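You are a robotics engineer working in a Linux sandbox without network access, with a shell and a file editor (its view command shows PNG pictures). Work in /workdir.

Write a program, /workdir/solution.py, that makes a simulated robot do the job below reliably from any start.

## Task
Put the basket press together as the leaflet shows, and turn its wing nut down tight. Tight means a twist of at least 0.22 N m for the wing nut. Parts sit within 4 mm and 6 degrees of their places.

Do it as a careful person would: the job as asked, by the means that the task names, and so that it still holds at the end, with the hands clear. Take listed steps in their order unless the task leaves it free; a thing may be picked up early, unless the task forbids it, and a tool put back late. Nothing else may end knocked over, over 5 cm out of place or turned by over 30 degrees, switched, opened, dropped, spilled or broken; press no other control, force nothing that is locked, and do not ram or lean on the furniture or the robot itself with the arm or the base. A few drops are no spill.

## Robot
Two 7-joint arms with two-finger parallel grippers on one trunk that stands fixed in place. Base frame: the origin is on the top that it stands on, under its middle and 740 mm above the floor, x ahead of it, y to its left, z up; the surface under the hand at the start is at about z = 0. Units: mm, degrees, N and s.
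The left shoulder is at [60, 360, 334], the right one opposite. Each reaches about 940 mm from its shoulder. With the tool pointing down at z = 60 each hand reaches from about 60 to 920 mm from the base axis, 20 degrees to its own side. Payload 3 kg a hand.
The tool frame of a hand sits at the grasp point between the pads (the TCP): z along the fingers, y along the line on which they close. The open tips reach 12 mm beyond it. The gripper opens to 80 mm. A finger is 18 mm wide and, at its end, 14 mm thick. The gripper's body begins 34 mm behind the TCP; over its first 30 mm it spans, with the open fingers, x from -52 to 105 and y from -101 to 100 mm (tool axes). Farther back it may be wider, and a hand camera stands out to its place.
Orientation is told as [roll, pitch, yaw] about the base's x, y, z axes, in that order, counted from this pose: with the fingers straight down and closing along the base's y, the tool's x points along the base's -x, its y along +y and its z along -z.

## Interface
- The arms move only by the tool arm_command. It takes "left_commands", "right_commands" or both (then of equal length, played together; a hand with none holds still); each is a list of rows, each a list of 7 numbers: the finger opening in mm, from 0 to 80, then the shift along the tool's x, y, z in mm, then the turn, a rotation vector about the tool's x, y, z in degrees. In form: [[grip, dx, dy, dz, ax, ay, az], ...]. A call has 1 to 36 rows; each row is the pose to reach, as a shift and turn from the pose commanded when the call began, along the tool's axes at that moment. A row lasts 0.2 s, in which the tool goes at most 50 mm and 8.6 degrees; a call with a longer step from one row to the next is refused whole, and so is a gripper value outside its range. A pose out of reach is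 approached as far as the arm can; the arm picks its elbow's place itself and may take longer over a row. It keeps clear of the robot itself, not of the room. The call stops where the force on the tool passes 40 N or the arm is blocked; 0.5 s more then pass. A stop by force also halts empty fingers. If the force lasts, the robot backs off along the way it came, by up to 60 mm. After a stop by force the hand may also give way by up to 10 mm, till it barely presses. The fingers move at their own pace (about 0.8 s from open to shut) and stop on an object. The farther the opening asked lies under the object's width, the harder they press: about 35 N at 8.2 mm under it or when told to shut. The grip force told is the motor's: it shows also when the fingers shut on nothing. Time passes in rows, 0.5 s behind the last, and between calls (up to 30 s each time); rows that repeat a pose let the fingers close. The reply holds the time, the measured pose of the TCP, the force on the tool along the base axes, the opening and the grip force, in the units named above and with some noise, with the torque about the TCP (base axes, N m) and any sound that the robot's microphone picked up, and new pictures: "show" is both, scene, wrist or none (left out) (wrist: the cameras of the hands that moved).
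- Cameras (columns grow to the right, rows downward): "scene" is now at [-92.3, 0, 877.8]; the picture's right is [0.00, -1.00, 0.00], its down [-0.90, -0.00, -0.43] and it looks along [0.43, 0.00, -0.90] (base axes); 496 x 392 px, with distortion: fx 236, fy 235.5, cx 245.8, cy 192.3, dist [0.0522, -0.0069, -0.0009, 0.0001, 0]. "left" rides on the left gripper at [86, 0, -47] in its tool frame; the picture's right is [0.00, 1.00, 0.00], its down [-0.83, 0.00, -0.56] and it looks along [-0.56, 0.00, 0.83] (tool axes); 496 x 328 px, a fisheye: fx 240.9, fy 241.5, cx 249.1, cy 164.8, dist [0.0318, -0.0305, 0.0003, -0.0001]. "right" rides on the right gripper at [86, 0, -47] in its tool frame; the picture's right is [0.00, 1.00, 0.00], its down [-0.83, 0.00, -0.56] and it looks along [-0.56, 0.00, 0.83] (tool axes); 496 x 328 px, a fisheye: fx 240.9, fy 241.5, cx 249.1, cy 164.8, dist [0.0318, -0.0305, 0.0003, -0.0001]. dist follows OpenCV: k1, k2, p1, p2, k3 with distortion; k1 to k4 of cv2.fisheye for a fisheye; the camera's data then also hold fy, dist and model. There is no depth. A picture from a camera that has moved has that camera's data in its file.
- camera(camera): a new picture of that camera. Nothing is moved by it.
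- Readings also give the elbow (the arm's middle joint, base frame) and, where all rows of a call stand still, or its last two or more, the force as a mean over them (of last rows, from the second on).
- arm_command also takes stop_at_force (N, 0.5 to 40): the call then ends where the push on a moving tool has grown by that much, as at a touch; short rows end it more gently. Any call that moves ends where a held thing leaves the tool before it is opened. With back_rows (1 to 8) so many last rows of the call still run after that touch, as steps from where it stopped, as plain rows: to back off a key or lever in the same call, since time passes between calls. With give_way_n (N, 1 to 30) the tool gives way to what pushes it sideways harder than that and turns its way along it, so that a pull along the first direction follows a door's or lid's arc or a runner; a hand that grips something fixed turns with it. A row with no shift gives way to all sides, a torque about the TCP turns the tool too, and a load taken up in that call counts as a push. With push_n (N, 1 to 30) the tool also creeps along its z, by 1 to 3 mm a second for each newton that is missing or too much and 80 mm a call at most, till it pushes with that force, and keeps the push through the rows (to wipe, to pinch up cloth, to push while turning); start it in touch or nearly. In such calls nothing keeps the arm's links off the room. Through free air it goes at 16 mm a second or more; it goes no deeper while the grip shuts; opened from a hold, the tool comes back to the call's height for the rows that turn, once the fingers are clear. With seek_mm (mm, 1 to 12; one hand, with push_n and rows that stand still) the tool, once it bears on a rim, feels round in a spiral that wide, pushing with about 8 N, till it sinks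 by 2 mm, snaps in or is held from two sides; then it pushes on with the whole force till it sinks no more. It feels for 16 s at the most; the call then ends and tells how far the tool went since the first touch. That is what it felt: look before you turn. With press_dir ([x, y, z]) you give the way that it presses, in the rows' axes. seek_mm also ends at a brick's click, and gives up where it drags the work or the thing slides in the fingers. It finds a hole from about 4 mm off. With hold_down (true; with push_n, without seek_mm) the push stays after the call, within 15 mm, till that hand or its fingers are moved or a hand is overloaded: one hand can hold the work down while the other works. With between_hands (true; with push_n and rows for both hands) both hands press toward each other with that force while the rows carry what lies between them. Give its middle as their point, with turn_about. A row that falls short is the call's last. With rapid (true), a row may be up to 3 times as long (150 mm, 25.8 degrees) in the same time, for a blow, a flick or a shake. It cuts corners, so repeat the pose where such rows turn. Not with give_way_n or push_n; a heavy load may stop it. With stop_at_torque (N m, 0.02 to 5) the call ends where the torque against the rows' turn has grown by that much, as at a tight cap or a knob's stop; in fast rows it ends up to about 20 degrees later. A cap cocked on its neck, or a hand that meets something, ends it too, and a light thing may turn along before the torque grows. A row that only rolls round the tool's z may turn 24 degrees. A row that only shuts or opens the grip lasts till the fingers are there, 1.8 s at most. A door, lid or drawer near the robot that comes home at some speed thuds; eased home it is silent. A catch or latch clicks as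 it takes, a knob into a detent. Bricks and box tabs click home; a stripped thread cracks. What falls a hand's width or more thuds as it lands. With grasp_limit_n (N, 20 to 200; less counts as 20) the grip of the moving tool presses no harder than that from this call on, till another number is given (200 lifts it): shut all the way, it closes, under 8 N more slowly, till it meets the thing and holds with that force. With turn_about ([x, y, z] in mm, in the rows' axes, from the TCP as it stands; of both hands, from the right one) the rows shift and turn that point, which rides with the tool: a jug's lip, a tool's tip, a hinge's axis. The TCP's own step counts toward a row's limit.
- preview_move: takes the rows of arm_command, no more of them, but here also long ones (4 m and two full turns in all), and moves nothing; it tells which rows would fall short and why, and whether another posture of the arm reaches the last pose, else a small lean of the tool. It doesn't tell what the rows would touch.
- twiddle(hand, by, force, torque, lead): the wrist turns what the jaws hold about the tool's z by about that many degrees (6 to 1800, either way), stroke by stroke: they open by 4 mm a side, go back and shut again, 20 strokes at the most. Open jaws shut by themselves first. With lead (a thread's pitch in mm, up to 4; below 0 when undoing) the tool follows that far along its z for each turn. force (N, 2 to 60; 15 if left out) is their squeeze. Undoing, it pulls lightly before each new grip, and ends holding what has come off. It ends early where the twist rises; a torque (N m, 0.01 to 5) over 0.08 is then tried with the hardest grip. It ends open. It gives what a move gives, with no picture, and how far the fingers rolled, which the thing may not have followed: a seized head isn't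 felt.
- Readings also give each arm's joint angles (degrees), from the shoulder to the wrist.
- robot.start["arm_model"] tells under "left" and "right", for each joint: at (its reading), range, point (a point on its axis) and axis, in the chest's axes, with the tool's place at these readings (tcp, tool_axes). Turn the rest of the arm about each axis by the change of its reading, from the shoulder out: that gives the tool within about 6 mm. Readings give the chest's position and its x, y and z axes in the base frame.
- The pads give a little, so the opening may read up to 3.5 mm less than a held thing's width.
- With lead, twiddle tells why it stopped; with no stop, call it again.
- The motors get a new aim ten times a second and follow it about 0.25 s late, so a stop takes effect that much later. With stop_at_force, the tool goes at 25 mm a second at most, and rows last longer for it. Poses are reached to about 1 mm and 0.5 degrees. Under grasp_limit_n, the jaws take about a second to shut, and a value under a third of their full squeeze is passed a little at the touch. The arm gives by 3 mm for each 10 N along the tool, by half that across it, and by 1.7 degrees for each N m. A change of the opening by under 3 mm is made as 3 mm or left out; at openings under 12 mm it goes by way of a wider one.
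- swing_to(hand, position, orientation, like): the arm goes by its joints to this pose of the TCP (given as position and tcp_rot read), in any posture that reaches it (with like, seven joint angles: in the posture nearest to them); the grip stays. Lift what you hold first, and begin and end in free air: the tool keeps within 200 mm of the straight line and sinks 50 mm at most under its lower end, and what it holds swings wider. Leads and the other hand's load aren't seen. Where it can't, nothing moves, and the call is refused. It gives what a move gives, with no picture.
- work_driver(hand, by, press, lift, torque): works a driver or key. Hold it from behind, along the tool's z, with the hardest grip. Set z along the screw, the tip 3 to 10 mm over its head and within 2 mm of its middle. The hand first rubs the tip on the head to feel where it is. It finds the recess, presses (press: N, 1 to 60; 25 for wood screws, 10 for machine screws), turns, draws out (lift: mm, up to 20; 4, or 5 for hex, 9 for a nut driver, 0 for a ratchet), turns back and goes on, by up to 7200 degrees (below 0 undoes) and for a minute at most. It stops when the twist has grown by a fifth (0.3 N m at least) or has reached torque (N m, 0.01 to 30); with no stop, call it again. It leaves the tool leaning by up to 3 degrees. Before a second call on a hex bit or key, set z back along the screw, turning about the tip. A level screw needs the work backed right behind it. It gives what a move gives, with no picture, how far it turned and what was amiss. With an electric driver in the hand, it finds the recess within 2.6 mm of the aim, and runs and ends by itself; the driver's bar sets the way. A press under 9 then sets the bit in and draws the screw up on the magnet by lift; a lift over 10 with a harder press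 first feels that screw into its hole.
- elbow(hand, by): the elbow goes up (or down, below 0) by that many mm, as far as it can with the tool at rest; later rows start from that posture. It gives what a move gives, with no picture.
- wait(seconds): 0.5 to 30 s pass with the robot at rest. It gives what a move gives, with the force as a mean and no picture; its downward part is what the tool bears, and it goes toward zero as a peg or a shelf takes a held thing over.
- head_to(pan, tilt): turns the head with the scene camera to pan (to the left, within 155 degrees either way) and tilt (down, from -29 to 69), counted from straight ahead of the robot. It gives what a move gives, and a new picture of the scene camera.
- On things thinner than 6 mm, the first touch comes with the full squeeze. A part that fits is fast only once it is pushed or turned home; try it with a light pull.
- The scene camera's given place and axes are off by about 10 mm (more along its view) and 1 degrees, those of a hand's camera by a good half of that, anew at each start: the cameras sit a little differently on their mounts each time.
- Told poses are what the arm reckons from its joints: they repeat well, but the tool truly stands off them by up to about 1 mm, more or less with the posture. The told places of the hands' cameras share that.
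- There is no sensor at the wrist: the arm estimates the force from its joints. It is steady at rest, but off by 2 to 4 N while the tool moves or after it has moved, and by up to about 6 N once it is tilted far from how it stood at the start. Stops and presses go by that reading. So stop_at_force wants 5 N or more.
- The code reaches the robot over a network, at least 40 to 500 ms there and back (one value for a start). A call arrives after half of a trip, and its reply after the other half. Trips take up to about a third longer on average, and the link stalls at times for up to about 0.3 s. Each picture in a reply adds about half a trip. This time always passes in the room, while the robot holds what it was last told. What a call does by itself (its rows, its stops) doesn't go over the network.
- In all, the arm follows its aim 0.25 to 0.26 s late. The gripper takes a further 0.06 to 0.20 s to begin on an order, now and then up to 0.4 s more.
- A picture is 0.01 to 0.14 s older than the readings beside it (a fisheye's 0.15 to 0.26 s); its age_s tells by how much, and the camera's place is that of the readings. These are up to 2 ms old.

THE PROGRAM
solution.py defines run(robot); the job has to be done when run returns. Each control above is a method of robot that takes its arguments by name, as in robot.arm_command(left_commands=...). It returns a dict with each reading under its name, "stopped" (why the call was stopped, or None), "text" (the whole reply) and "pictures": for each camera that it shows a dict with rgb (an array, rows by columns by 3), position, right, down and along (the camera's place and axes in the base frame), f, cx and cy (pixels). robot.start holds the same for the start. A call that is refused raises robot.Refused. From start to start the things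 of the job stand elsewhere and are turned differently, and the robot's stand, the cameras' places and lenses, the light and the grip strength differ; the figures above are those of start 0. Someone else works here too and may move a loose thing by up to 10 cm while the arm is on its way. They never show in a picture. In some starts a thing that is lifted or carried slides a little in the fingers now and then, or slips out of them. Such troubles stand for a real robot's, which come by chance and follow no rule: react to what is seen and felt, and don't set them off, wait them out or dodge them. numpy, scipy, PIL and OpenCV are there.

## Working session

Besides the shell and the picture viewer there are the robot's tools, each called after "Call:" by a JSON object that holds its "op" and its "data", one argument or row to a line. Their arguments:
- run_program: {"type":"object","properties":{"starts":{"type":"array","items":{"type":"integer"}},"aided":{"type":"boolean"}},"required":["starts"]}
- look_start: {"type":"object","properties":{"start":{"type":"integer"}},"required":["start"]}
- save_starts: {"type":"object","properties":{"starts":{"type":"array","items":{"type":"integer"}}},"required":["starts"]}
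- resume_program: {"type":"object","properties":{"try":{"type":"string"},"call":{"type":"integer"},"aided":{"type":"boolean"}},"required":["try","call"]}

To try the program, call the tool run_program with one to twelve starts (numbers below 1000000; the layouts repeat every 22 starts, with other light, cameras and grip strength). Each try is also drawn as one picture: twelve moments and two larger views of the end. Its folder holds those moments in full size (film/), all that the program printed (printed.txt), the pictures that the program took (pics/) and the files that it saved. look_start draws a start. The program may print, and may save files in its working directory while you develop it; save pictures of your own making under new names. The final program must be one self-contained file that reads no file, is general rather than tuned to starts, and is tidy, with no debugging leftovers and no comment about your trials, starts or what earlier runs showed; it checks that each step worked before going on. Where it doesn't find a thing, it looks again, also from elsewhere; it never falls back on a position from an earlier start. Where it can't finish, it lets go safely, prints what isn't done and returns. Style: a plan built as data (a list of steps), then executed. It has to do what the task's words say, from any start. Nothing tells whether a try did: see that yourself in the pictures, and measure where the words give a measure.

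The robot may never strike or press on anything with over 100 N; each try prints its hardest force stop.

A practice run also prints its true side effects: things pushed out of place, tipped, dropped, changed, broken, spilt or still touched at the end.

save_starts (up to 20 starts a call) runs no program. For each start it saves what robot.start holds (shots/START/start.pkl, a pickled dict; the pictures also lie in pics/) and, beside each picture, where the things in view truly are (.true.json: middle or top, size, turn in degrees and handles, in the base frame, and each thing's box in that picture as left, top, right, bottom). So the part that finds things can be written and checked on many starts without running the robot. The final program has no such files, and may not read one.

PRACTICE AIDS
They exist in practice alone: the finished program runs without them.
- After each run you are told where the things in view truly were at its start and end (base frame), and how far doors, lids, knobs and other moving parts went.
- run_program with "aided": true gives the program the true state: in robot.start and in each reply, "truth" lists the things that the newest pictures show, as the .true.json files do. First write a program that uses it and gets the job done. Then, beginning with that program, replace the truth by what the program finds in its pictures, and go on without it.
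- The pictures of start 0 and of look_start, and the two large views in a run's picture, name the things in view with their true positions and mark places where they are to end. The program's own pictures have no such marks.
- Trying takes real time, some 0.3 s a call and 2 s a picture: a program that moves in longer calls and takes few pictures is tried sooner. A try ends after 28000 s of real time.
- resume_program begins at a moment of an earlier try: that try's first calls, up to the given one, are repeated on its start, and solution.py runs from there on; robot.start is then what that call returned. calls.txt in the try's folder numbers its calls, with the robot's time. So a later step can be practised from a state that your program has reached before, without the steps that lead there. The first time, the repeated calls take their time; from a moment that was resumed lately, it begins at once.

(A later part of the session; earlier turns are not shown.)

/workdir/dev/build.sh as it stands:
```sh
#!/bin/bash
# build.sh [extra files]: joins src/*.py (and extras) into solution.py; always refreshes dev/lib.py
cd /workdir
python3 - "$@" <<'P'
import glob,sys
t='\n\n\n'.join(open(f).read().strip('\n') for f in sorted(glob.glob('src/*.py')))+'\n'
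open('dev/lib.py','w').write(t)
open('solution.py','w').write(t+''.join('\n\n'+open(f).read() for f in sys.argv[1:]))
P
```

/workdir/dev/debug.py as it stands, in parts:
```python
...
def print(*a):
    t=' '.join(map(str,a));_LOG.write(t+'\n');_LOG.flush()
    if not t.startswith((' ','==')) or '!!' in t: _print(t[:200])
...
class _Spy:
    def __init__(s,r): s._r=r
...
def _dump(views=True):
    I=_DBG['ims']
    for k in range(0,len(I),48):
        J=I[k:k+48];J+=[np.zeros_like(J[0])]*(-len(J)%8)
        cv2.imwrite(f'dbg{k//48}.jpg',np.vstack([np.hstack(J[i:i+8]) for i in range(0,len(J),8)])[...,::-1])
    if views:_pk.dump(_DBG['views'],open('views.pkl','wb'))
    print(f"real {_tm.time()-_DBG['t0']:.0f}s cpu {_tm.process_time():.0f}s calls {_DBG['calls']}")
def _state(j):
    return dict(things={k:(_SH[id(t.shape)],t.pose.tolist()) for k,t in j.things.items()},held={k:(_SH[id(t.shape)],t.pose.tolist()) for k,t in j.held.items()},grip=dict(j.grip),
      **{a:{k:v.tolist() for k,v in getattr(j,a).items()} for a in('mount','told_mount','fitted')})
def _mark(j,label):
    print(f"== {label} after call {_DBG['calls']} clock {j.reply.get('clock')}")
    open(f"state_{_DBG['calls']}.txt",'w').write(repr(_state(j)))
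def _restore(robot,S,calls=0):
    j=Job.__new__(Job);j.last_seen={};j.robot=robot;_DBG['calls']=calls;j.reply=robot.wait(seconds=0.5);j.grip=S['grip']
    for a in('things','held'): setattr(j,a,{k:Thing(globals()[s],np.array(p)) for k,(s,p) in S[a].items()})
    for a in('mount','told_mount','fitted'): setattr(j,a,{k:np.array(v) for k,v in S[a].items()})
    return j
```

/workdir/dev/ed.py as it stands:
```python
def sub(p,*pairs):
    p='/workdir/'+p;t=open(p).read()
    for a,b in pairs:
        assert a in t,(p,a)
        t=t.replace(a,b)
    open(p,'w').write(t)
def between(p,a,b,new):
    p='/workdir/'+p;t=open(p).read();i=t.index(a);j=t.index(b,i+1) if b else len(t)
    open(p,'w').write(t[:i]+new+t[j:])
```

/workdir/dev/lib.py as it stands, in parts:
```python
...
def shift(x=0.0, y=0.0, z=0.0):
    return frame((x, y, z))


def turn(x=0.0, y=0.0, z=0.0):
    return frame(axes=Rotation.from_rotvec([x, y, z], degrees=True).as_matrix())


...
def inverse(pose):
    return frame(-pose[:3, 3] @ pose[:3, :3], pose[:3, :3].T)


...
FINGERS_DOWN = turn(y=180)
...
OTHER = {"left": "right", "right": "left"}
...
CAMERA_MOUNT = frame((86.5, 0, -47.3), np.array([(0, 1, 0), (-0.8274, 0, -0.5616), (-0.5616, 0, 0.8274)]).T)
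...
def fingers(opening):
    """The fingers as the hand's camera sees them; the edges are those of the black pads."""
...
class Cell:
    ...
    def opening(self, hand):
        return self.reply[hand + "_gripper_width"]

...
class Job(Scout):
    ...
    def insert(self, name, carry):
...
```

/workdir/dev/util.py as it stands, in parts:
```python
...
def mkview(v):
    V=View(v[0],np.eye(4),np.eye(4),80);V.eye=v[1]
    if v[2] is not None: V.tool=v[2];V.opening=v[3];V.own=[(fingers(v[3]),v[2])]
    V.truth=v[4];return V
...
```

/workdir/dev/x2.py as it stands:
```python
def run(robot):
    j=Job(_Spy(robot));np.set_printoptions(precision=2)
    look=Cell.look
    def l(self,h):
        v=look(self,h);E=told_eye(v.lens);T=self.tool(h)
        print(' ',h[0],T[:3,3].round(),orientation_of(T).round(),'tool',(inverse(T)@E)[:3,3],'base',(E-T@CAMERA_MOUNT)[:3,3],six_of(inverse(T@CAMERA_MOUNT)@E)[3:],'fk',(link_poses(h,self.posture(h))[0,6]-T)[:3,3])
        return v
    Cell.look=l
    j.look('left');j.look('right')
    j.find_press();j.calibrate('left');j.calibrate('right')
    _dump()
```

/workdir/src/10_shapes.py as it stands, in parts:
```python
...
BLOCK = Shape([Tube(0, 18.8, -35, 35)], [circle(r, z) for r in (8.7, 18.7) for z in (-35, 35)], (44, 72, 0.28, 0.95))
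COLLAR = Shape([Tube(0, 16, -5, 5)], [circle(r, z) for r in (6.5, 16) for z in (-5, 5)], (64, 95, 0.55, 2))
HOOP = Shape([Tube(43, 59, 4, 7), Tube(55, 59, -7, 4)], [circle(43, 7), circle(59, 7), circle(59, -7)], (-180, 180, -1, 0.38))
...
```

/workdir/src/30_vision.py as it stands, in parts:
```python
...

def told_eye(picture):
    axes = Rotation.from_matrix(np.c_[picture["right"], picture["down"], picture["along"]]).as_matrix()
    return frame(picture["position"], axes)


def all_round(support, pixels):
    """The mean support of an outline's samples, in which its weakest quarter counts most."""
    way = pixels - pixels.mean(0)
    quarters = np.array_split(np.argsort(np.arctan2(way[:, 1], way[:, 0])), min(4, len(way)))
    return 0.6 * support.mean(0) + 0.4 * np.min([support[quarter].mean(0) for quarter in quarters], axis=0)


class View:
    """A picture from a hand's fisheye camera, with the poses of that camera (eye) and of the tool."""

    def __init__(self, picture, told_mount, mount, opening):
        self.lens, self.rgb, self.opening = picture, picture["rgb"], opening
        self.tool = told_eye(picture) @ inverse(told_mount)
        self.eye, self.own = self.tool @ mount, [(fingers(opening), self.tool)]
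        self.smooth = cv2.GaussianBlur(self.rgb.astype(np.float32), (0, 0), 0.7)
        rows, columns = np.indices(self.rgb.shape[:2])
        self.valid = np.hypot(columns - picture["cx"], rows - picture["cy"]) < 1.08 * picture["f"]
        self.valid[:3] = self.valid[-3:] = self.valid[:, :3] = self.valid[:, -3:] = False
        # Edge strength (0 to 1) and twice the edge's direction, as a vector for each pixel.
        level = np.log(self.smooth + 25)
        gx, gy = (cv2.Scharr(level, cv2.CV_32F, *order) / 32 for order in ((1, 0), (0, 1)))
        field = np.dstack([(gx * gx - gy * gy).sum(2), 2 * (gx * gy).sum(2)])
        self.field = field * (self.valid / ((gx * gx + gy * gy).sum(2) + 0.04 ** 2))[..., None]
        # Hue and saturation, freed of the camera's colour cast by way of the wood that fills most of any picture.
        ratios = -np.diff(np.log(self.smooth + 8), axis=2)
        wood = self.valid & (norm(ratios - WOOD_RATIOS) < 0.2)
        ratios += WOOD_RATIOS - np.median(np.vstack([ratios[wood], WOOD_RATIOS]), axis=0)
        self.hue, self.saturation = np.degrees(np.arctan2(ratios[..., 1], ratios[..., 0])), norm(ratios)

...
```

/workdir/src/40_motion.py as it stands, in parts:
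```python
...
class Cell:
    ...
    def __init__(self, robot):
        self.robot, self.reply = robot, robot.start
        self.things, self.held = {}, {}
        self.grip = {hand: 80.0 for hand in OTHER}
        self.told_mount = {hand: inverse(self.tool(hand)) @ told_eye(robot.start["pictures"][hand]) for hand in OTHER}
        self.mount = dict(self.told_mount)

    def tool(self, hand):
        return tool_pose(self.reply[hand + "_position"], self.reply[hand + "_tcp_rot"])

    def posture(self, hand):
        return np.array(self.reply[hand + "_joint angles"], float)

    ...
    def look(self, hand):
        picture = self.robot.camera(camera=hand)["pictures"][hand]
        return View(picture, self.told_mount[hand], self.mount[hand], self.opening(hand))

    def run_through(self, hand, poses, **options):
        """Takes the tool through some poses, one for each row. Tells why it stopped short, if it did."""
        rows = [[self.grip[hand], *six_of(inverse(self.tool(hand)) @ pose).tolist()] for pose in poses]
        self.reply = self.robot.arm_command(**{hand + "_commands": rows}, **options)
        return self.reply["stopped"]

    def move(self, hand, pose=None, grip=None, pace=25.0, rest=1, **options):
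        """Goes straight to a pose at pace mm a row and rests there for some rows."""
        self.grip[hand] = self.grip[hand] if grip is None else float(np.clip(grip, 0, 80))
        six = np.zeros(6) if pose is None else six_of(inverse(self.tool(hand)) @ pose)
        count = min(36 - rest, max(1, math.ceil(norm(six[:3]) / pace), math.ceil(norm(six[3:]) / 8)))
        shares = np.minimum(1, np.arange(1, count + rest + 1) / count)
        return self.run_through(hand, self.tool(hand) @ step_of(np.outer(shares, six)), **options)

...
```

Call:
{"op": "run_program", "data": {
  "starts": [2,0],
  "aided": true
}}

```text
start 2: the program ran to its end; ended at 90 s after 49 calls; force stops 0; side effects: none; picture: runs/017_start2/film.png
truly, at the start (base frame, mm): basket press middle [231.0, 47.0, 77.0], turned -151.0 degrees; oak stave middle [429.0, 435.0, 53.0], turned -89.0 degrees; oak stave middle [431.0, 377.0, 53.0], turned -89.0 degrees; oak stave middle [432.0, 319.0, 53.0], turned -89.0 degrees; oak stave middle [434.0, 261.0, 53.0], turned -89.0 degrees; oak stave middle [309.0, 432.0, 53.0], turned -89.0 degrees; oak stave middle [311.0, 374.0, 53.0], turned -89.0 degrees; oak stave middle [312.0, 316.0, 53.0], turned -89.0 degrees; oak stave middle [314.0, 258.0, 53.0], turned -89.0 degrees; pressing plate middle [177.0, -156.0, 21.0], turned 67.0 degrees; steel hoop middle [366.0, -188.0, 17.0], turned -180.0 degrees; pressing block middle [531.0, -244.0, 18.0], turned -90.0 degrees; brass collar middle [357.0, -378.0, 12.0], turned 179.0 degrees; wing nut middle [244.0, -365.0, 24.0], turned 96.0 degrees; stave board middle [342.0, 346.0, 12.0], turned -89.0 degrees; press leaflet middle [606.0, 55.0, 133.0], turned -90.0 degrees
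truly, at the end (base frame, mm): basket press middle [231.0, 47.0, 77.0], turned -151.0 degrees; oak stave middle [429.0, 435.0, 53.0], turned -89.0 degrees; oak stave middle [431.0, 377.0, 53.0], turned -89.0 degrees; oak stave middle [432.0, 319.0, 53.0], turned -89.0 degrees; oak stave middle [309.0, 432.0, 53.0], turned -89.0 degrees; oak stave middle [311.0, 374.0, 53.0], turned -89.0 degrees; oak stave middle [312.0, 316.0, 53.0], turned -89.0 degrees; oak stave middle [314.0, 258.0, 53.0], turned -89.0 degrees; pressing plate middle [177.0, -156.0, 21.0], turned 67.0 degrees; steel hoop middle [366.0, -188.0, 17.0], turned -180.0 degrees; pressing block middle [531.0, -244.0, 18.0], turned -90.0 degrees; brass collar middle [357.0, -378.0, 12.0], turned 179.0 degrees; wing nut middle [244.0, -365.0, 24.0], turned 96.0 degrees; stave board middle [342.0, 346.0, 12.0], turned -89.0 degrees; press leaflet middle [606.0, 55.0, 133.0], turned -90.0 degrees; fittings board middle [344.0, -252.0, 5.0], turned -89.0 degrees
real 129s cpu 17s calls 49

start 0: the program ran to its end; ended at 108 s after 48 calls; force stops 0; side effects: none; picture: runs/017_start0/film.png
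truly, at the start (base frame, mm): basket press middle [281.0, -10.0, 77.0], turned 134.0 degrees; oak stave middle [380.0, 367.0, 53.0], turned -90.0 degrees; oak stave middle [380.0, 309.0, 53.0], turned -90.0 degrees; oak stave middle [380.0, 251.0, 53.0], turned -90.0 degrees; oak stave middle [380.0, 193.0, 53.0], turned -90.0 degrees; oak stave middle [260.0, 367.0, 53.0], turned -90.0 degrees; oak stave middle [260.0, 309.0, 53.0], turned -90.0 degrees; oak stave middle [260.0, 251.0, 53.0], turned -90.0 degrees; oak stave middle [260.0, 193.0, 53.0], turned -90.0 degrees; pressing plate middle [185.0, -229.0, 25.0], turned 25.0 degrees; steel hoop middle [347.0, -240.0, 17.0], turned 12.0 degrees; pressing block middle [414.0, -415.0, 45.0], turned 100.0 degrees; brass collar middle [335.0, -427.0, 11.0], turned -177.0 degrees; wing nut middle [181.0, -391.0, 24.0], turned -78.0 degrees; press leaflet middle [562.0, -18.0, 133.0], turned -89.0 degrees; fittings board middle [289.0, -295.0, 5.0], turned -94.0 degrees
truly, at the end (base frame, mm): basket press middle [281.0, -10.0, 77.0], turned 134.0 degrees; oak stave middle [380.0, 367.0, 53.0], turned -90.0 degrees; oak stave middle [380.0, 309.0, 53.0], turned -90.0 degrees; oak stave middle [380.0, 251.0, 53.0], turned -90.0 degrees; oak stave middle [380.0, 193.0, 53.0], turned -90.0 degrees; oak stave middle [260.0, 367.0, 53.0], turned -90.0 degrees; oak stave middle [260.0, 309.0, 53.0], turned -90.0 degrees; oak stave middle [260.0, 251.0, 53.0], turned -90.0 degrees; oak stave middle [260.0, 193.0, 53.0], turned -90.0 degrees; pressing plate middle [185.0, -229.0, 25.0], turned 25.0 degrees; steel hoop middle [347.0, -240.0, 17.0], turned 12.0 degrees; pressing block middle [414.0, -415.0, 45.0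], turned 100.0 degrees; brass collar middle [335.0, -427.0, 11.0], turned -177.0 degrees; wing nut middle [181.0, -391.0, 24.0], turned -78.0 degrees; press leaflet middle [562.0, -18.0, 133.0], turned -89.0 degrees; fittings board middle [289.0, -295.0, 5.0], turned -94.0 degrees
real 142s cpu 17s calls 48
```

```bash
cd /workdir/runs && cat 017*/log.txt | cut -c1-200
```

```text
  l [650. 218. 331.] [0. 0. 0.] tool [ 86.5    0.05 -46.7 ] base [-0.    0.05 -0.6 ] [ 0.01 -0.    0.08] fk [-0.18 -0.35 -0.78]
  r [ 489. -276.  328.] [ 0. -0.  0.] tool [ 84.1   0.  -47.5] base [2.4 0.  0.2] [0.   0.05 0.1 ] fk [-0.05  0.12  0.38]
  l [300.  26. 345.] [ -0.  29. -90.] tool [ 85.79  -1.07 -46.87] base [-1.07 -0.41 -0.72] [-0.   -0.08 -0.13] fk [-0.33  0.05 -0.36]
  l [400.  40. 395.] [ 0. -2.  0.] tool [ 86.44   0.29 -47.  ] base [ 0.07  0.29 -0.3 ] [0.08 0.05 0.16] fk [-0.12  0.42 -0.32]
  r [300. -26. 345.] [ 0. 29. 90.] tool [ 86.03  -1.73 -47.33] base [ 1.73  0.42 -0.21] [-0.06 -0.02 -0.11] fk [0.26 0.05 0.31]
  r [400. -40. 395.] [ 0. -2. -0.] tool [ 84.15  -0.12 -47.47] base [ 2.34 -0.12  0.24] [-0.    0.07  0.1 ] fk [ 0.07 -0.08 -0.02]
  #1 find_press PRESS 0.65 at [269.8  -14.34  -0.54] tilt 0.1  
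  #2 find_press LEAFLET 0.52 at [559.73 -18.85  -0.1 ] tilt 0.0  
  l [270.   1. 199.] [ -0.   9. -90.] tool [ 85.89  -0.38 -46.88] base [-0.38 -0.54 -0.51] [ 0.03 -0.05 -0.03] fk [ 0.32 -0.15 -0.06]
  l [284. -22. 199.] [  0.   9. 150.] tool [ 85.37   0.11 -46.96] base [-0.98  0.44 -0.51] [-0.12 -0.02 -0.02] fk [-0.18  0.38 -0.53]
  l [257. -22. 199.] [-0.  9. 30.] tool [ 86.15   0.68 -47.31] base [-0.05  0.76 -0.05] [-0.01 -0.02  0.16] fk [ 0.04  0.1  -0.05]
  l [324.  17. 185.] [   0.  -11. -150.] tool [ 85.37  -0.72 -46.99] base [-1.37  0.04 -0.09] [-0.07 -0.04 -0.12] fk [-0.4   0.11 -0.12]
  #3 calibrate PRESS 0.79 at [271.73 -16.47  -1.5 ] tilt 0.1 d [-2.87  0.09 -0.95  0.04  0.    0.19] 
  #4 calibrate PRESS 0.85 at [272.61 -16.84  -0.38] tilt 0.1 d [-0.88 -0.38  1.12 -0.14  0.02  0.47] 
  r [272. -32. 198.] [-0.  9. 90.] tool [ 85.14  -2.75 -47.28] base [ 2.75  1.34 -0.21] [-0.04  0.38  0.09] fk [ 0.17 -0.04  0.11]
  r [286. -10. 199.] [  -0.    9. -150.] tool [ 87.2    0.78 -47.47] base [ 0.96 -0.34  0.28] [-0.12 -0.11 -0.  ] fk [0.01 0.31 0.16]
  r [259.  -9. 198.] [ -0.   9. -30.] tool [ 84.46   0.77 -47.64] base [ 2.18 -0.37  0.02] [0.06 0.11 0.01] fk [0.51 0.25 0.52]
  r [327. -48. 185.] [ -0. -11. 150.] tool [ 87.39  -1.16 -47.61] base [1.39 0.54 0.14] [-0.11 -0.03  0.07] fk [ 0.01 -0.02 -0.11]
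  #5 calibrate PRESS 0.74 at [275.9  -16.92  -3.04] tilt 0.2 d [-2.36 -2.29 -2.67  0.01 -0.14 -0.75] 
  #6 calibrate PRESS 0.85 at [275.09 -17.05  -0.26] tilt 0.2 d [ 0.47  0.68  2.78  0.04 -0.05  0.49] 
real 142s cpu 17s calls 48
  l [539. 388. 318.] [ 0. -0.  0.] tool [ 89.8  -0.5 -44.2] base [-3.3 -0.5 -3.1] [-0.01  0.02 -0.01] fk [-0.06 -0.3   0.25]
  r [ 578. -218.  355.] [ 0. -0.  0.] tool [ 86.7   0.9 -47.5] base [-0.2  0.9  0.2] [ 0.   -0.01  0.  ] fk [-0.1   0.61  0.25]
  l [299.  26. 345.] [  0.  29. -90.] tool [ 89.64   0.2  -44.64] base [ 0.21  4.03 -0.81] [-0.12 -0.06 -0.08] fk [-0.01  0.03  0.45]
  l [400.  40. 395.] [-0. -2.  0.] tool [ 89.89  -0.55 -44.1 ] base [-3.28 -0.57 -3.31] [-0.05 -0.01  0.12] fk [-0.44 -0.35 -0.52]
  r [300. -26. 345.] [-0. 29. 90.] tool [ 85.12   0.5  -47.97] base [-0.5   1.53 -0.09] [-0.04  0.1   0.07] fk [-0.4   0.15  0.04]
  r [401. -40. 395.] [-0. -2.  0.] tool [ 86.65   1.12 -47.45] base [-0.16  1.12  0.14] [-0.05 -0.01  0.04] fk [0.02 0.11 0.11]
  #1 find_press PRESS 0.86 at [234.2   37.69  -3.3 ] tilt 0.1  
  #2 find_press LEAFLET 0.58 at [604.71  54.8    1.29] tilt 0.1  
  l [234.  53. 196.] [  0.   9. -90.] tool [ 89.33   0.14 -44.27] base [ 0.14  3.26 -2.55] [-0.12 -0.03 -0.04] fk [-0.62 -0.07 -0.44]
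  l [325. -14. 150.] [ -0.  64. -30.] tool [ 89.46  -0.21 -44.68] base [-3.27  1.63  1.51] [ 0.   -0.01  0.03] fk [ 0.27 -0.29  0.05]
  l [220.  30. 195.] [-0.  9. 30.] tool [ 89.62  -0.47 -44.18] base [-2.86 -2.2  -2.59] [-0.04  0.07  0.11] fk [-0.21 -0.68 -0.02]
  l [288.  69. 182.] [   0.  -11. -150.] tool [ 89.93   0.32 -44.04] base [ 2.53  1.09 -3.86] [-0.11  0.01 -0.01] fk [ 0.17 -0.09  0.26]
  #3 calibrate PRESS 0.83 at [235.79  37.66  -1.29] tilt 0.1 d [ 1.37 -0.8   2.01 -0.02  0.07 -0.05] 
  #4 calibrate PRESS 0.87 at [235.8   37.47   0.09] tilt 0.2 d [-0.08 -0.17  1.38 -0.03  0.04  0.1 ] 
  r [243.  24. 199.] [ -0.   9. 120.] tool [ 85.12   0.35 -47.17] base [-0.98  0.99 -0.35] [-0.15  0.02  0.11] fk [ 0.33 -0.31 -0.04]
  r [220.  36. 199.] [ 0.  9. -0.] tool [ 86.59   0.88 -47.51] base [-0.05  0.88  0.22] [-0.02  0.06  0.  ] fk [0.17 0.19 0.32]
  r [290.  69. 185.] [  -0.  -11. -150.] tool [ 85.32  -0.98 -47.49] base [-1.46  0.29  0.41] [-0.12  0.    0.06] fk [ 0.6  -0.19  0.38]
  r [236. 100. 186.] [ -0. -11. -90.] tool [ 86.73  -0.74 -47.52] base [-0.74  0.26  0.17] [-0.   -0.12  0.04] fk [0.15 0.27 0.47]
  #5 calibrate PRESS 0.82 at [234.29  38.17  -1.57] tilt 0.0 d [-0.97  1.35 -1.67  0.07 -0.16  0.21] 
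  #6 calibrate PRESS 0.85 at [234.6   38.21  -0.78] tilt 0.1 d [ 0.29 -0.11  0.79  0.04 -0.04  0.14] 
real 129s cpu 17s calls 49
```

```bash
cd /workdir && python3 - <<'E'
import sys;sys.path.insert(0,'dev')
from ed import *
sub('src/30_vision.py',
("""    def __init__(self, picture, told_mount, mount, opening):
        self.lens, self.rgb, self.opening = picture, picture["rgb"], opening
        self.tool = told_eye(picture) @ inverse(told_mount)
        self.eye, self.own = self.tool @ mount, [(fingers(opening), self.tool)]
""","""    def __init__(self, picture, tool, mount, opening):
        self.lens, self.rgb, self.opening = picture, picture["rgb"], opening
        self.tool, self.eye, self.own = tool, tool @ mount, [(fingers(opening), tool)]
"""))
between('src/30_vision.py','def told_eye','def all_round','')
sub('src/40_motion.py',
("""        self.told_mount = {hand: inverse(self.tool(hand)) @ told_eye(robot.start["pictures"][hand]) for hand in OTHER}
        self.mount = dict(self.told_mount)
""","""        self.mount = {hand: CAMERA_MOUNT for hand in OTHER}
"""),("self.told_mount[hand], self.mount","self.tool(hand), self.mount"))
sub('src/10_shapes.py',("for r in (6.5, 16)","for r in (7.5, 16)"))
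sub('dev/debug.py',("'mount','told_mount','fitted'","'mount','fitted'"))
sub('dev/util.py',("'mount','told_mount','fitted'","'mount','fitted'"),("View(v[0],np.eye(4),np.eye(4),80)","View(v[0],np.eye(4),np.eye(4),80)"))
S=open('runs/015_start2/state_271.txt').read()
open('dev/x2.py','w').write('S='+S+'''
def run(robot):
    import traceback
    j=_restore(_Spy(robot),S,271);h='right'
    np.set_printoptions(precision=2)
    def st(tag):
        txt=j.reply['text'];r=j.robot.camera(camera=h)
        print(' ',tag,j.tool(h)[:3,3],j.reply[h+'_tcp_rot'],'q7',j.posture(h)[6],[(t['centre'],t['yaw'],t['tilt'],t['foot_top_z']) for t in r['truth'] if t['name'] in('wing nut','basket press')],{k:v for k,v in j.reply.items() if 'mean' in k})
        print('      ',txt[:txt.find('clock')][:300].replace('\\n',' '))
    try:
        st('start')
        j.move(h,shift(z=-20)@j.tool(h),pace=0.7,stop_at_force=6);st('touch')
        T=j.tool(h)
        j.run_through(h,[T@turn(z=-a) for a in range(10,91,10)],push_n=5);st('back')
        for k in range(4):
            T=j.tool(h)
            j.run_through(h,[T@turn(z=a) for a in range(10,180,10)]+[T@turn(z=179.9)],push_n=5,stop_at_torque=0.3);st('turn')
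            j.move(h,grip=72,rest=2);st('open')
            T=j.tool(h)
            j.run_through(h,[T@turn(z=-a) for a in range(20,180,20)]+[T@turn(z=-179.9)]);st('rewind')
            j.move(h,grip=0,rest=3);st('shut')
    except Exception as e: print('FAILED',repr(e),[f.name+':'+str(f.lineno) for f in traceback.extract_tb(e.__traceback__)])
    _mark(j,'end');_dump()
''')
E
dev/build.sh dev/debug.py dev/x2.py
```

```text
(no output)
```

Call:
{"op": "resume_program", "data": {
  "try": "runs/015_start2",
  "call": 271,
  "aided": true
}}

```text
start 2: the program ran to its end; ended at 522 s after 38 calls; force stops 0; side effects: press nut is still touched; picture: runs/018_start2/film.png
truly, at the start (base frame, mm): basket press middle [231.0, 47.0, 77.0], turned -151.0 degrees; oak stave middle [429.0, 435.0, 53.0], turned -89.0 degrees; oak stave middle [431.0, 377.0, 53.0], turned -89.0 degrees; oak stave middle [432.0, 319.0, 53.0], turned -89.0 degrees; oak stave middle [434.0, 261.0, 53.0], turned -89.0 degrees; oak stave middle [309.0, 432.0, 53.0], turned -89.0 degrees; oak stave middle [311.0, 374.0, 53.0], turned -89.0 degrees; oak stave middle [312.0, 316.0, 53.0], turned -89.0 degrees; oak stave middle [314.0, 258.0, 53.0], turned -89.0 degrees; pressing plate middle [177.0, -156.0, 21.0], turned 67.0 degrees; steel hoop middle [366.0, -188.0, 17.0], turned -180.0 degrees; pressing block middle [531.0, -244.0, 18.0], turned -90.0 degrees; brass collar middle [357.0, -378.0, 12.0], turned 179.0 degrees; wing nut middle [244.0, -365.0, 24.0], turned 96.0 degrees; stave board middle [342.0, 346.0, 12.0], turned -89.0 degrees; press leaflet middle [606.0, 55.0, 133.0], turned -90.0 degrees
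truly, at the end (base frame, mm): basket press middle [230.0, 46.0, 77.0], turned -151.0 degrees; oak stave middle [429.0, 435.0, 53.0], turned -89.0 degrees; oak stave middle [431.0, 377.0, 53.0], turned -89.0 degrees; oak stave middle [432.0, 319.0, 53.0], turned -89.0 degrees; oak stave middle [434.0, 261.0, 53.0], turned -89.0 degrees; oak stave middle [309.0, 432.0, 53.0], turned -89.0 degrees; oak stave middle [311.0, 374.0, 53.0], turned -89.0 degrees; oak stave middle [312.0, 316.0, 53.0], turned -89.0 degrees; oak stave middle [314.0, 258.0, 53.0], turned -89.0 degrees; pressing plate middle [235.0, 37.0, 45.0], turned 47.0 degrees; steel hoop middle [366.0, -188.0, 17.0], turned -180.0 degrees; pressing block middle [235.0, 38.0, 95.0], turned -135.0 degrees; brass collar middle [235.0, 38.0, 135.0], turned 13.0 degrees; wing nut middle [236.0, 37.0, 160.0], turned 169.0 degrees; fittings board middle [344.0, -252.0, 5.0], turned -89.0 degrees; stave board middle [342.0, 346.0, 12.0], turned -89.0 degrees
real 175s cpu 1s calls 309
```

```bash
cd /workdir/runs && cat 018*/log.txt | cut -c1-300
```

```text
  start [235.8  38.1 186.9] [0.4, 0.4, 105.2] q7 -40.7 [([231.0, 47.0, 77.0], -151.0, 0, [0.0, 154.0]), ([236.0, 37.0, 179.0], 15.0, 1, [165.0, 193.0])] {'left_mean force': [0.66, 0.15, -1.45], 'right_mean force': [0.51, 0.37, -0.41]}
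       
    c274 r {'stop_at_force': 6} p[235.6, 38.1, 169.9] f[0.7, -0.6, -0.7] t[-0.07, 0.31, 0.05] w57.8 stopped in row 26 (right hand): the force on the tool changed by as mu 
  touch [235.6  38.1 169.9] [-0.1, 0.6, 105.2] q7 -39.2 [([231.0, 47.0, 77.0], -151.0, 0, [0.0, 154.0]), ([236.0, 38.0, 162.0], 15.0, 0, [149.0, 176.0])] {}
       
  moved basket press [231.0, 47.0, 77.0] -151.0 -> [230.0, 46.0, 77.0] -151.0 by call 276
    c276 r {'push_n': 5} p[234.7, 37.9, 167.9] f[7.0, 1.9, 1.7] t[-0.14, -0.08, -0.04] w23.6 stopped in row 5 (right hand): the held thing left the tool; the comma 
  back [234.7  37.9 167.9] [0.3, 0.3, 135.8] q7 -69.9 [([230.0, 46.0, 77.0], -151.0, 0, [0.0, 154.0]), ([236.0, 37.0, 162.0], -11.0, 0, [148.0, 175.0])] {}
       
    c278 r {'push_n': 5, 'stop_at_torque': 0.3} p[237.0, 37.5, 167.3] f[2.6, -0.9, -0.6] t[-0.05, -0.01, 0.2] w23.6 stopped in row 13 (right hand): the torque grew by the amount asked; t 
  turn [237.   37.5 167.3] [-0.3, 0.2, 16.4] q7 48.6 [([230.0, 46.0, 77.0], -151.0, 0, [0.0, 154.0]), ([236.0, 37.0, 161.0], -129.0, 0, [148.0, 175.0])] {}
       
  open [236.9  37.5 167.2] [-0.3, 0.2, 16.4] q7 48.6 [([230.0, 46.0, 77.0], -151.0, 0, [0.0, 154.0]), ([236.0, 37.0, 161.0], -129.0, 0, [148.0, 175.0])] {'left_mean force': [0.77, 0.22, -1.41], 'right_mean force': [1.77, -0.59, -0.88]}
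       
  rewind [237.4  37.6 167.1] [0.2, -0.1, -163.6] q7 -131.1 [([230.0, 46.0, 77.0], -151.0, 0, [0.0, 154.0]), ([236.0, 37.0, 161.0], -129.0, 0, [148.0, 175.0])] {}
       
    c284 r {} p[237.4, 37.6, 167.0] f[1.1, 1.4, -0.3] t[0.0, 0.13, 0.02] w23.6  
  shut [237.4  37.6 167. ] [0.2, -0.1, -164.0] q7 -130.7 [([230.0, 46.0, 77.0], -151.0, 0, [0.0, 154.0]), ([236.0, 37.0, 161.0], -130.0, 0, [148.0, 175.0])] {'left_mean force': [0.74, 0.23, -1.41], 'right_mean force': [1.03, 1.11, -0.43]}
       
    c286 r {'push_n': 5, 'stop_at_torque': 0.3} p[234.1, 36.4, 165.9] f[-7.4, -7.4, 6.2] t[0.12, 0.12, 0.1] w23.6  
  turn [234.1  36.4 165.9] [-0.4, 0.6, 16.4] q7 48.5 [([230.0, 46.0, 77.0], -151.0, 0, [0.0, 154.0]), ([236.0, 37.0, 161.0], 51.0, 0, [147.0, 174.0])] {}
       
  open [234.1  36.4 165.9] [-0.4, 0.5, 16.3] q7 48.6 [([230.0, 46.0, 77.0], -151.0, 0, [0.0, 154.0]), ([236.0, 37.0, 161.0], 50.0, 0, [147.0, 174.0])] {'left_mean force': [0.74, 0.19, -1.34], 'right_mean force': [1.84, -0.94, 0.35]}
       
  rewind [236.8  37.9 165. ] [0.1, -0.2, -163.6] q7 -131.4 [([230.0, 46.0, 77.0], -151.0, 0, [0.0, 154.0]), ([236.0, 37.0, 161.0], 50.0, 0, [147.0, 174.0])] {}
       
    c292 r {} p[237.1, 37.5, 165.0] f[1.8, 0.5, 0.0] t[-0.09, 0.18, -0.04] w23.6  
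  shut [237.1  37.5 165. ] [0.1, -0.2, -164.1] q7 -131.0 [([230.0, 46.0, 77.0], -151.0, 0, [0.0, 154.0]), ([236.0, 37.0, 161.0], 50.0, 0, [147.0, 174.0])] {'left_mean force': [0.73, 0.18, -1.32], 'right_mean force': [1.87, 0.55, -0.19]}
       
    c294 r {'push_n': 5, 'stop_at_torque': 0.3} p[236.6, 36.2, 164.7] f[0.2, -1.1, -0.3] t[-0.1, 0.15, 0.28] w23.6 stopped in row 7 (right hand): the torque grew by the amount asked; th 
  turn [236.6  36.2 164.7] [0.3, 0.1, 134.9] q7 -70.0 [([230.0, 46.0, 77.0], -151.0, 0, [0.0, 154.0]), ([236.0, 37.0, 160.0], -11.0, 0, [147.0, 174.0])] {}
       
  open [236.6  36.2 164.6] [0.3, 0.1, 134.9] q7 -70.1 [([230.0, 46.0, 77.0], -151.0, 0, [0.0, 154.0]), ([236.0, 37.0, 160.0], -11.0, 0, [147.0, 174.0])] {'left_mean force': [0.74, 0.16, -1.34], 'right_mean force': [-0.16, -0.29, -0.79]}
       
  rewind [236.9  35.7 164.4] [-0.3, -0.1, -44.6] q7 -209.2 [([230.0, 46.0, 77.0], -151.0, 0, [0.0, 154.0]), ([236.0, 37.0, 160.0], -11.0, 0, [147.0, 174.0])] {}
       
    c300 r {} p[237.0, 35.9, 164.7] f[2.8, 0.7, 0.5] t[-0.05, 0.26, 0.06] w23.6  
  shut [237.   35.9 164.7] [-0.4, -0.1, -44.9] q7 -209.0 [([230.0, 46.0, 77.0], -151.0, 0, [0.0, 154.0]), ([236.0, 37.0, 160.0], -11.0, 0, [147.0, 174.0])] {'left_mean force': [0.07, -0.12, -1.02], 'right_mean force': [2.55, 0.58, 0.67]}
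       
    c302 r {'push_n': 5, 'stop_at_torque': 0.3} p[234.6, 38.3, 163.7] f[-4.3, 3.8, 1.4] t[0.04, 0.07, 0.18] w23.6  
  turn [234.6  38.3 163.7] [0.3, -0.2, 135.0] q7 -61.0 [([230.0, 46.0, 77.0], -151.0, 0, [0.0, 154.0]), ([236.0, 37.0, 160.0], 169.0, 0, [146.0, 173.0])] {}
       
  open [234.5  38.3 163.7] [0.2, -0.2, 134.9] q7 -60.9 [([230.0, 46.0, 77.0], -151.0, 0, [0.0, 154.0]), ([236.0, 37.0, 160.0], 169.0, 0, [146.0, 173.0])] {'left_mean force': [0.13, -0.17, -1.03], 'right_mean force': [1.35, 0.67, -0.39]}
       
  rewind [236.5  35.7 162.1] [-0.3, -0.1, -44.8] q7 -208.9 [([230.0, 46.0, 77.0], -151.0, 0, [0.0, 154.0]), ([236.0, 37.0, 160.0], 169.0, 0, [146.0, 173.0])] {}
       
    c308 r {} p[236.8, 35.8, 162.1] f[3.7, -0.3, -1.8] t[0.14, 0.18, 0.15] w23.6  
  shut [236.8  35.8 162.1] [-0.2, -0.1, -45.0] q7 -208.8 [([230.0, 46.0, 77.0], -151.0, 0, [0.0, 154.0]), ([236.0, 37.0, 160.0], 169.0, 0, [146.0, 173.0])] {'left_mean force': [0.22, -0.07, -0.92], 'right_mean force': [3.17, -0.83, -1.81]}
       
== end after call 309 clock 521.3
real 175s cpu 1s calls 309
```

```bash
cd /workdir && python3 - <<'E'
S=open('runs/018_start2/state_309.txt').read()
open('dev/x2.py','w').write('S='+S+'''
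def run(robot):
    import traceback
    j=_restore(_Spy(robot),S,309);h='right'
    np.set_printoptions(precision=2)
    def st(tag):
        r=j.robot.camera(camera=h)
        print(' ',tag,j.tool(h)[:3,3],j.reply[h+'_tcp_rot'],'f',j.reply[h+'_force'],'t',j.reply[h+'_ft_torque'],j.opening(h),[(t['centre'][:2],t['yaw'],t['foot_top_z']) for t in r['truth'] if t['name'] in('wing nut','basket press')])
    try:
        j.move(h,grip=72,rest=2)
        z=162.
        def P(a): return shift(235.7,37.1,z)@turn(z=-191-a)@FINGERS_DOWN
        j.move(h,P(0));j.run_through(h,[P(-a) for a in range(20,181,20)]);st('ready');print('  q',j.posture(h))
        for k in range(7):
            j.move(h,grip=0,rest=0)
            j.run_through(h,[shift(z=-a/240)@P(a-180) for a in range(15,181,15)],stop_at_torque=0.6);st('turn');z-=0.75
            j.move(h,grip=72,rest=0);print('     open f',j.reply[h+'_force'],'t',j.reply[h+'_ft_torque'])
            j.run_through(h,[P(-a) for a in range(20,181,20)])
        _mark(j,'near')
        j.move(h,grip=0,rest=0);st('shut')
        print(j.reply['text'].replace('\\n',' '))
        n=0
        for a in range(10,301,10):
            j.run_through(h,[shift(z=-a/240)@P(a-185),shift(z=-a/240)@P(a-180)]);st(f'step {a}')
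            n+=j.reply[h+'_ft_torque'][2]>0.7
            if n>3: break
        j.move(h,grip=72,rest=0);st('open')
    except Exception as e: print('FAILED',repr(e),[f.name+':'+str(f.lineno) for f in traceback.extract_tb(e.__traceback__)])
    _mark(j,'end');_dump()
''')
E
dev/build.sh dev/debug.py dev/x2.py
```

```text
(no output)
```

Call:
{"op": "resume_program", "data": {
  "try": "runs/018_start2",
  "call": 309,
  "aided": true
}}

```text
start 2: the program ran to its end; ended at 537 s after 10 calls; force stops 0; side effects: none; picture: runs/019_start2/film.png
truly, at the start (base frame, mm): basket press middle [231.0, 47.0, 77.0], turned -151.0 degrees; oak stave middle [429.0, 435.0, 53.0], turned -89.0 degrees; oak stave middle [431.0, 377.0, 53.0], turned -89.0 degrees; oak stave middle [432.0, 319.0, 53.0], turned -89.0 degrees; oak stave middle [434.0, 261.0, 53.0], turned -89.0 degrees; oak stave middle [309.0, 432.0, 53.0], turned -89.0 degrees; oak stave middle [311.0, 374.0, 53.0], turned -89.0 degrees; oak stave middle [312.0, 316.0, 53.0], turned -89.0 degrees; oak stave middle [314.0, 258.0, 53.0], turned -89.0 degrees; pressing plate middle [177.0, -156.0, 21.0], turned 67.0 degrees; steel hoop middle [366.0, -188.0, 17.0], turned -180.0 degrees; pressing block middle [531.0, -244.0, 18.0], turned -90.0 degrees; brass collar middle [357.0, -378.0, 12.0], turned 179.0 degrees; wing nut middle [244.0, -365.0, 24.0], turned 96.0 degrees; stave board middle [342.0, 346.0, 12.0], turned -89.0 degrees; press leaflet middle [606.0, 55.0, 133.0], turned -90.0 degrees
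truly, at the end (base frame, mm): basket press middle [230.0, 46.0, 77.0], turned -151.0 degrees; oak stave middle [429.0, 435.0, 53.0], turned -89.0 degrees; oak stave middle [431.0, 377.0, 53.0], turned -89.0 degrees; oak stave middle [432.0, 319.0, 53.0], turned -89.0 degrees; oak stave middle [434.0, 261.0, 53.0], turned -89.0 degrees; oak stave middle [309.0, 432.0, 53.0], turned -89.0 degrees; oak stave middle [311.0, 374.0, 53.0], turned -89.0 degrees; oak stave middle [312.0, 316.0, 53.0], turned -89.0 degrees; oak stave middle [314.0, 258.0, 53.0], turned -89.0 degrees; pressing plate middle [235.0, 37.0, 45.0], turned 47.0 degrees; steel hoop middle [366.0, -188.0, 17.0], turned -180.0 degrees; pressing block middle [235.0, 38.0, 95.0], turned -135.0 degrees; brass collar middle [235.0, 38.0, 135.0], turned 13.0 degrees; wing nut middle [236.0, 37.0, 160.0], turned 169.0 degrees; fittings board middle [344.0, -252.0, 5.0], turned -89.0 degrees; stave board middle [342.0, 346.0, 12.0], turned -89.0 degrees
FAILED Refused('row 1 steps farther than a row can; nothing moved') ['run:1378', 'run_through:735', 'g:1324', 'call:68', '_answer:54']
real 210s cpu 1s calls 318
```

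```bash
cd /workdir/runs && cat 019*/log.txt | grep -v '^    c' | cut -c1-220; grep 'stopped' 019*/log.txt | cut -c1-200
```

```text
  KEY 313 right hand out of reach, approached as far as the arm can row 9 (row 9: joint 2, 7 at its end (1 is at the shoulder); short by 0.0 mm and 22.0 degrees)
  ready [235.3  37.1 162.1] [0.2, -0.5, -33.2] f [0.8, -0.4, -0.7] t [0.11, 0.01, 0.21] 71.4 [([230.0, 46.0], -151.0, [0.0, 154.0]), ([236.0, 37.0], 169.0, [146.0, 173.0])]
  q [ 156.2  -98.7  -83.2  142.5  -90.4  101.3 -208.7]
  KEY 316 right hand out of reach, approached as far as the arm can row 1 (row 1: joint 2, 7 at its end (1 is at the shoulder); short by 1.0 mm and 7.0 degrees)
  turn [235.3  37.2 162.1] [0.2, -0.5, -33.2] f [3.7, 0.6, -0.3] t [0.09, 0.02, 0.22] 23.6 [([230.0, 46.0], -151.0, [0.0, 154.0]), ([236.0, 37.0], 169.0, [146.0, 173.0])]
     open f [0.7, 0.6, -0.2] t [-0.04, 0.01, 0.2]
  REFUSED arm_command row 1 steps farther than a row can; nothing moved from None to 0 0
FAILED Refused('row 1 steps farther than a row can; nothing moved') ['run:1378', 'run_through:735', 'g:1324', 'call:68', '_answer:54']
== end after call 318 clock 536.6
real 210s cpu 1s calls 318
```

```bash
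cd /workdir && python3 - <<'E'
import sys;sys.path.insert(0,'dev')
from ed import *
sub('dev/x2.py',("turn(z=-191-a)","turn(z=-11-a)"),("j.move(h,P(0));j.run_through(h,[P(-a) for a in range(20,181,20)]);st","j.move(h,P(-180));st"),
("""        for a in range(10,301,10):
""","""        for a in list(range(10,181,10))*3:
"""),
("""            if n>3: break
""","""            if n>3: break
            if a==180:
                z-=0.75;j.move(h,grip=72,rest=0);st('open');j.run_through(h,[P(-a) for a in range(20,181,20)]);_mark(j,'again');j.move(h,grip=0,rest=0)
"""))
E
dev/build.sh dev/debug.py dev/x2.py
```

```text
(no output)
```

Call:
{"op": "resume_program", "data": {
  "try": "runs/018_start2",
  "call": 309,
  "aided": true
}}

```text
start 2: the program ran to its end; ended at 686 s after 163 calls; force stops 0; side effects: none; picture: runs/020_start2/film.png
truly, at the start (base frame, mm): basket press middle [231.0, 47.0, 77.0], turned -151.0 degrees; oak stave middle [429.0, 435.0, 53.0], turned -89.0 degrees; oak stave middle [431.0, 377.0, 53.0], turned -89.0 degrees; oak stave middle [432.0, 319.0, 53.0], turned -89.0 degrees; oak stave middle [434.0, 261.0, 53.0], turned -89.0 degrees; oak stave middle [309.0, 432.0, 53.0], turned -89.0 degrees; oak stave middle [311.0, 374.0, 53.0], turned -89.0 degrees; oak stave middle [312.0, 316.0, 53.0], turned -89.0 degrees; oak stave middle [314.0, 258.0, 53.0], turned -89.0 degrees; pressing plate middle [177.0, -156.0, 21.0], turned 67.0 degrees; steel hoop middle [366.0, -188.0, 17.0], turned -180.0 degrees; pressing block middle [531.0, -244.0, 18.0], turned -90.0 degrees; brass collar middle [357.0, -378.0, 12.0], turned 179.0 degrees; wing nut middle [244.0, -365.0, 24.0], turned 96.0 degrees;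 stave board middle [342.0, 346.0, 12.0], turned -89.0 degrees; press leaflet middle [606.0, 55.0, 133.0], turned -90.0 degrees
truly, at the end (base frame, mm): basket press middle [245.0, 34.0, 77.0], turned 65.0 degrees; oak stave middle [429.0, 435.0, 53.0], turned -89.0 degrees; oak stave middle [431.0, 377.0, 53.0], turned -89.0 degrees; oak stave middle [432.0, 319.0, 53.0], turned -89.0 degrees; oak stave middle [434.0, 261.0, 53.0], turned -89.0 degrees; oak stave middle [309.0, 432.0, 53.0], turned -89.0 degrees; oak stave middle [311.0, 374.0, 53.0], turned -89.0 degrees; oak stave middle [312.0, 316.0, 53.0], turned -89.0 degrees; oak stave middle [314.0, 258.0, 53.0], turned -89.0 degrees; pressing plate middle [236.0, 39.0, 45.0], turned -98.0 degrees; steel hoop middle [366.0, -188.0, 17.0], turned -180.0 degrees; pressing block middle [236.0, 38.0, 95.0], turned 80.0 degrees; brass collar middle [236.0, 38.0, 135.0], turned -132.0 degrees; wing nut middle [236.0, 38.0, 153.0], turned -153.0 degrees; fittings board middle [344.0, -252.0, 5.0], turned -89.0 degrees; stave board middle [342.0, 346.0, 12.0], turned -89.0 degrees
clock: 595.7 left_position: [428.4, 618.1, 432.3] left_tcp_rot: [-0.1, 0.1, -9.7] left_force: [0.0, -0.5, -0.9] left_mean force: [-0.02, -0.51, -0.91] left_ft_torque: [0.21, 0.18, -0.07] left_gripper_
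  !!MOVED basket press [228.0, 45.0, 77.0] -151.0 -> [232.0, 49.0, 77.0] -157.0 by call 437
  !!MOVED basket press [244.0, 44.0, 78.0] 124.0 -> [246.0, 41.0, 78.0] 115.0 by call 455
real 369s cpu 2s calls 472
```

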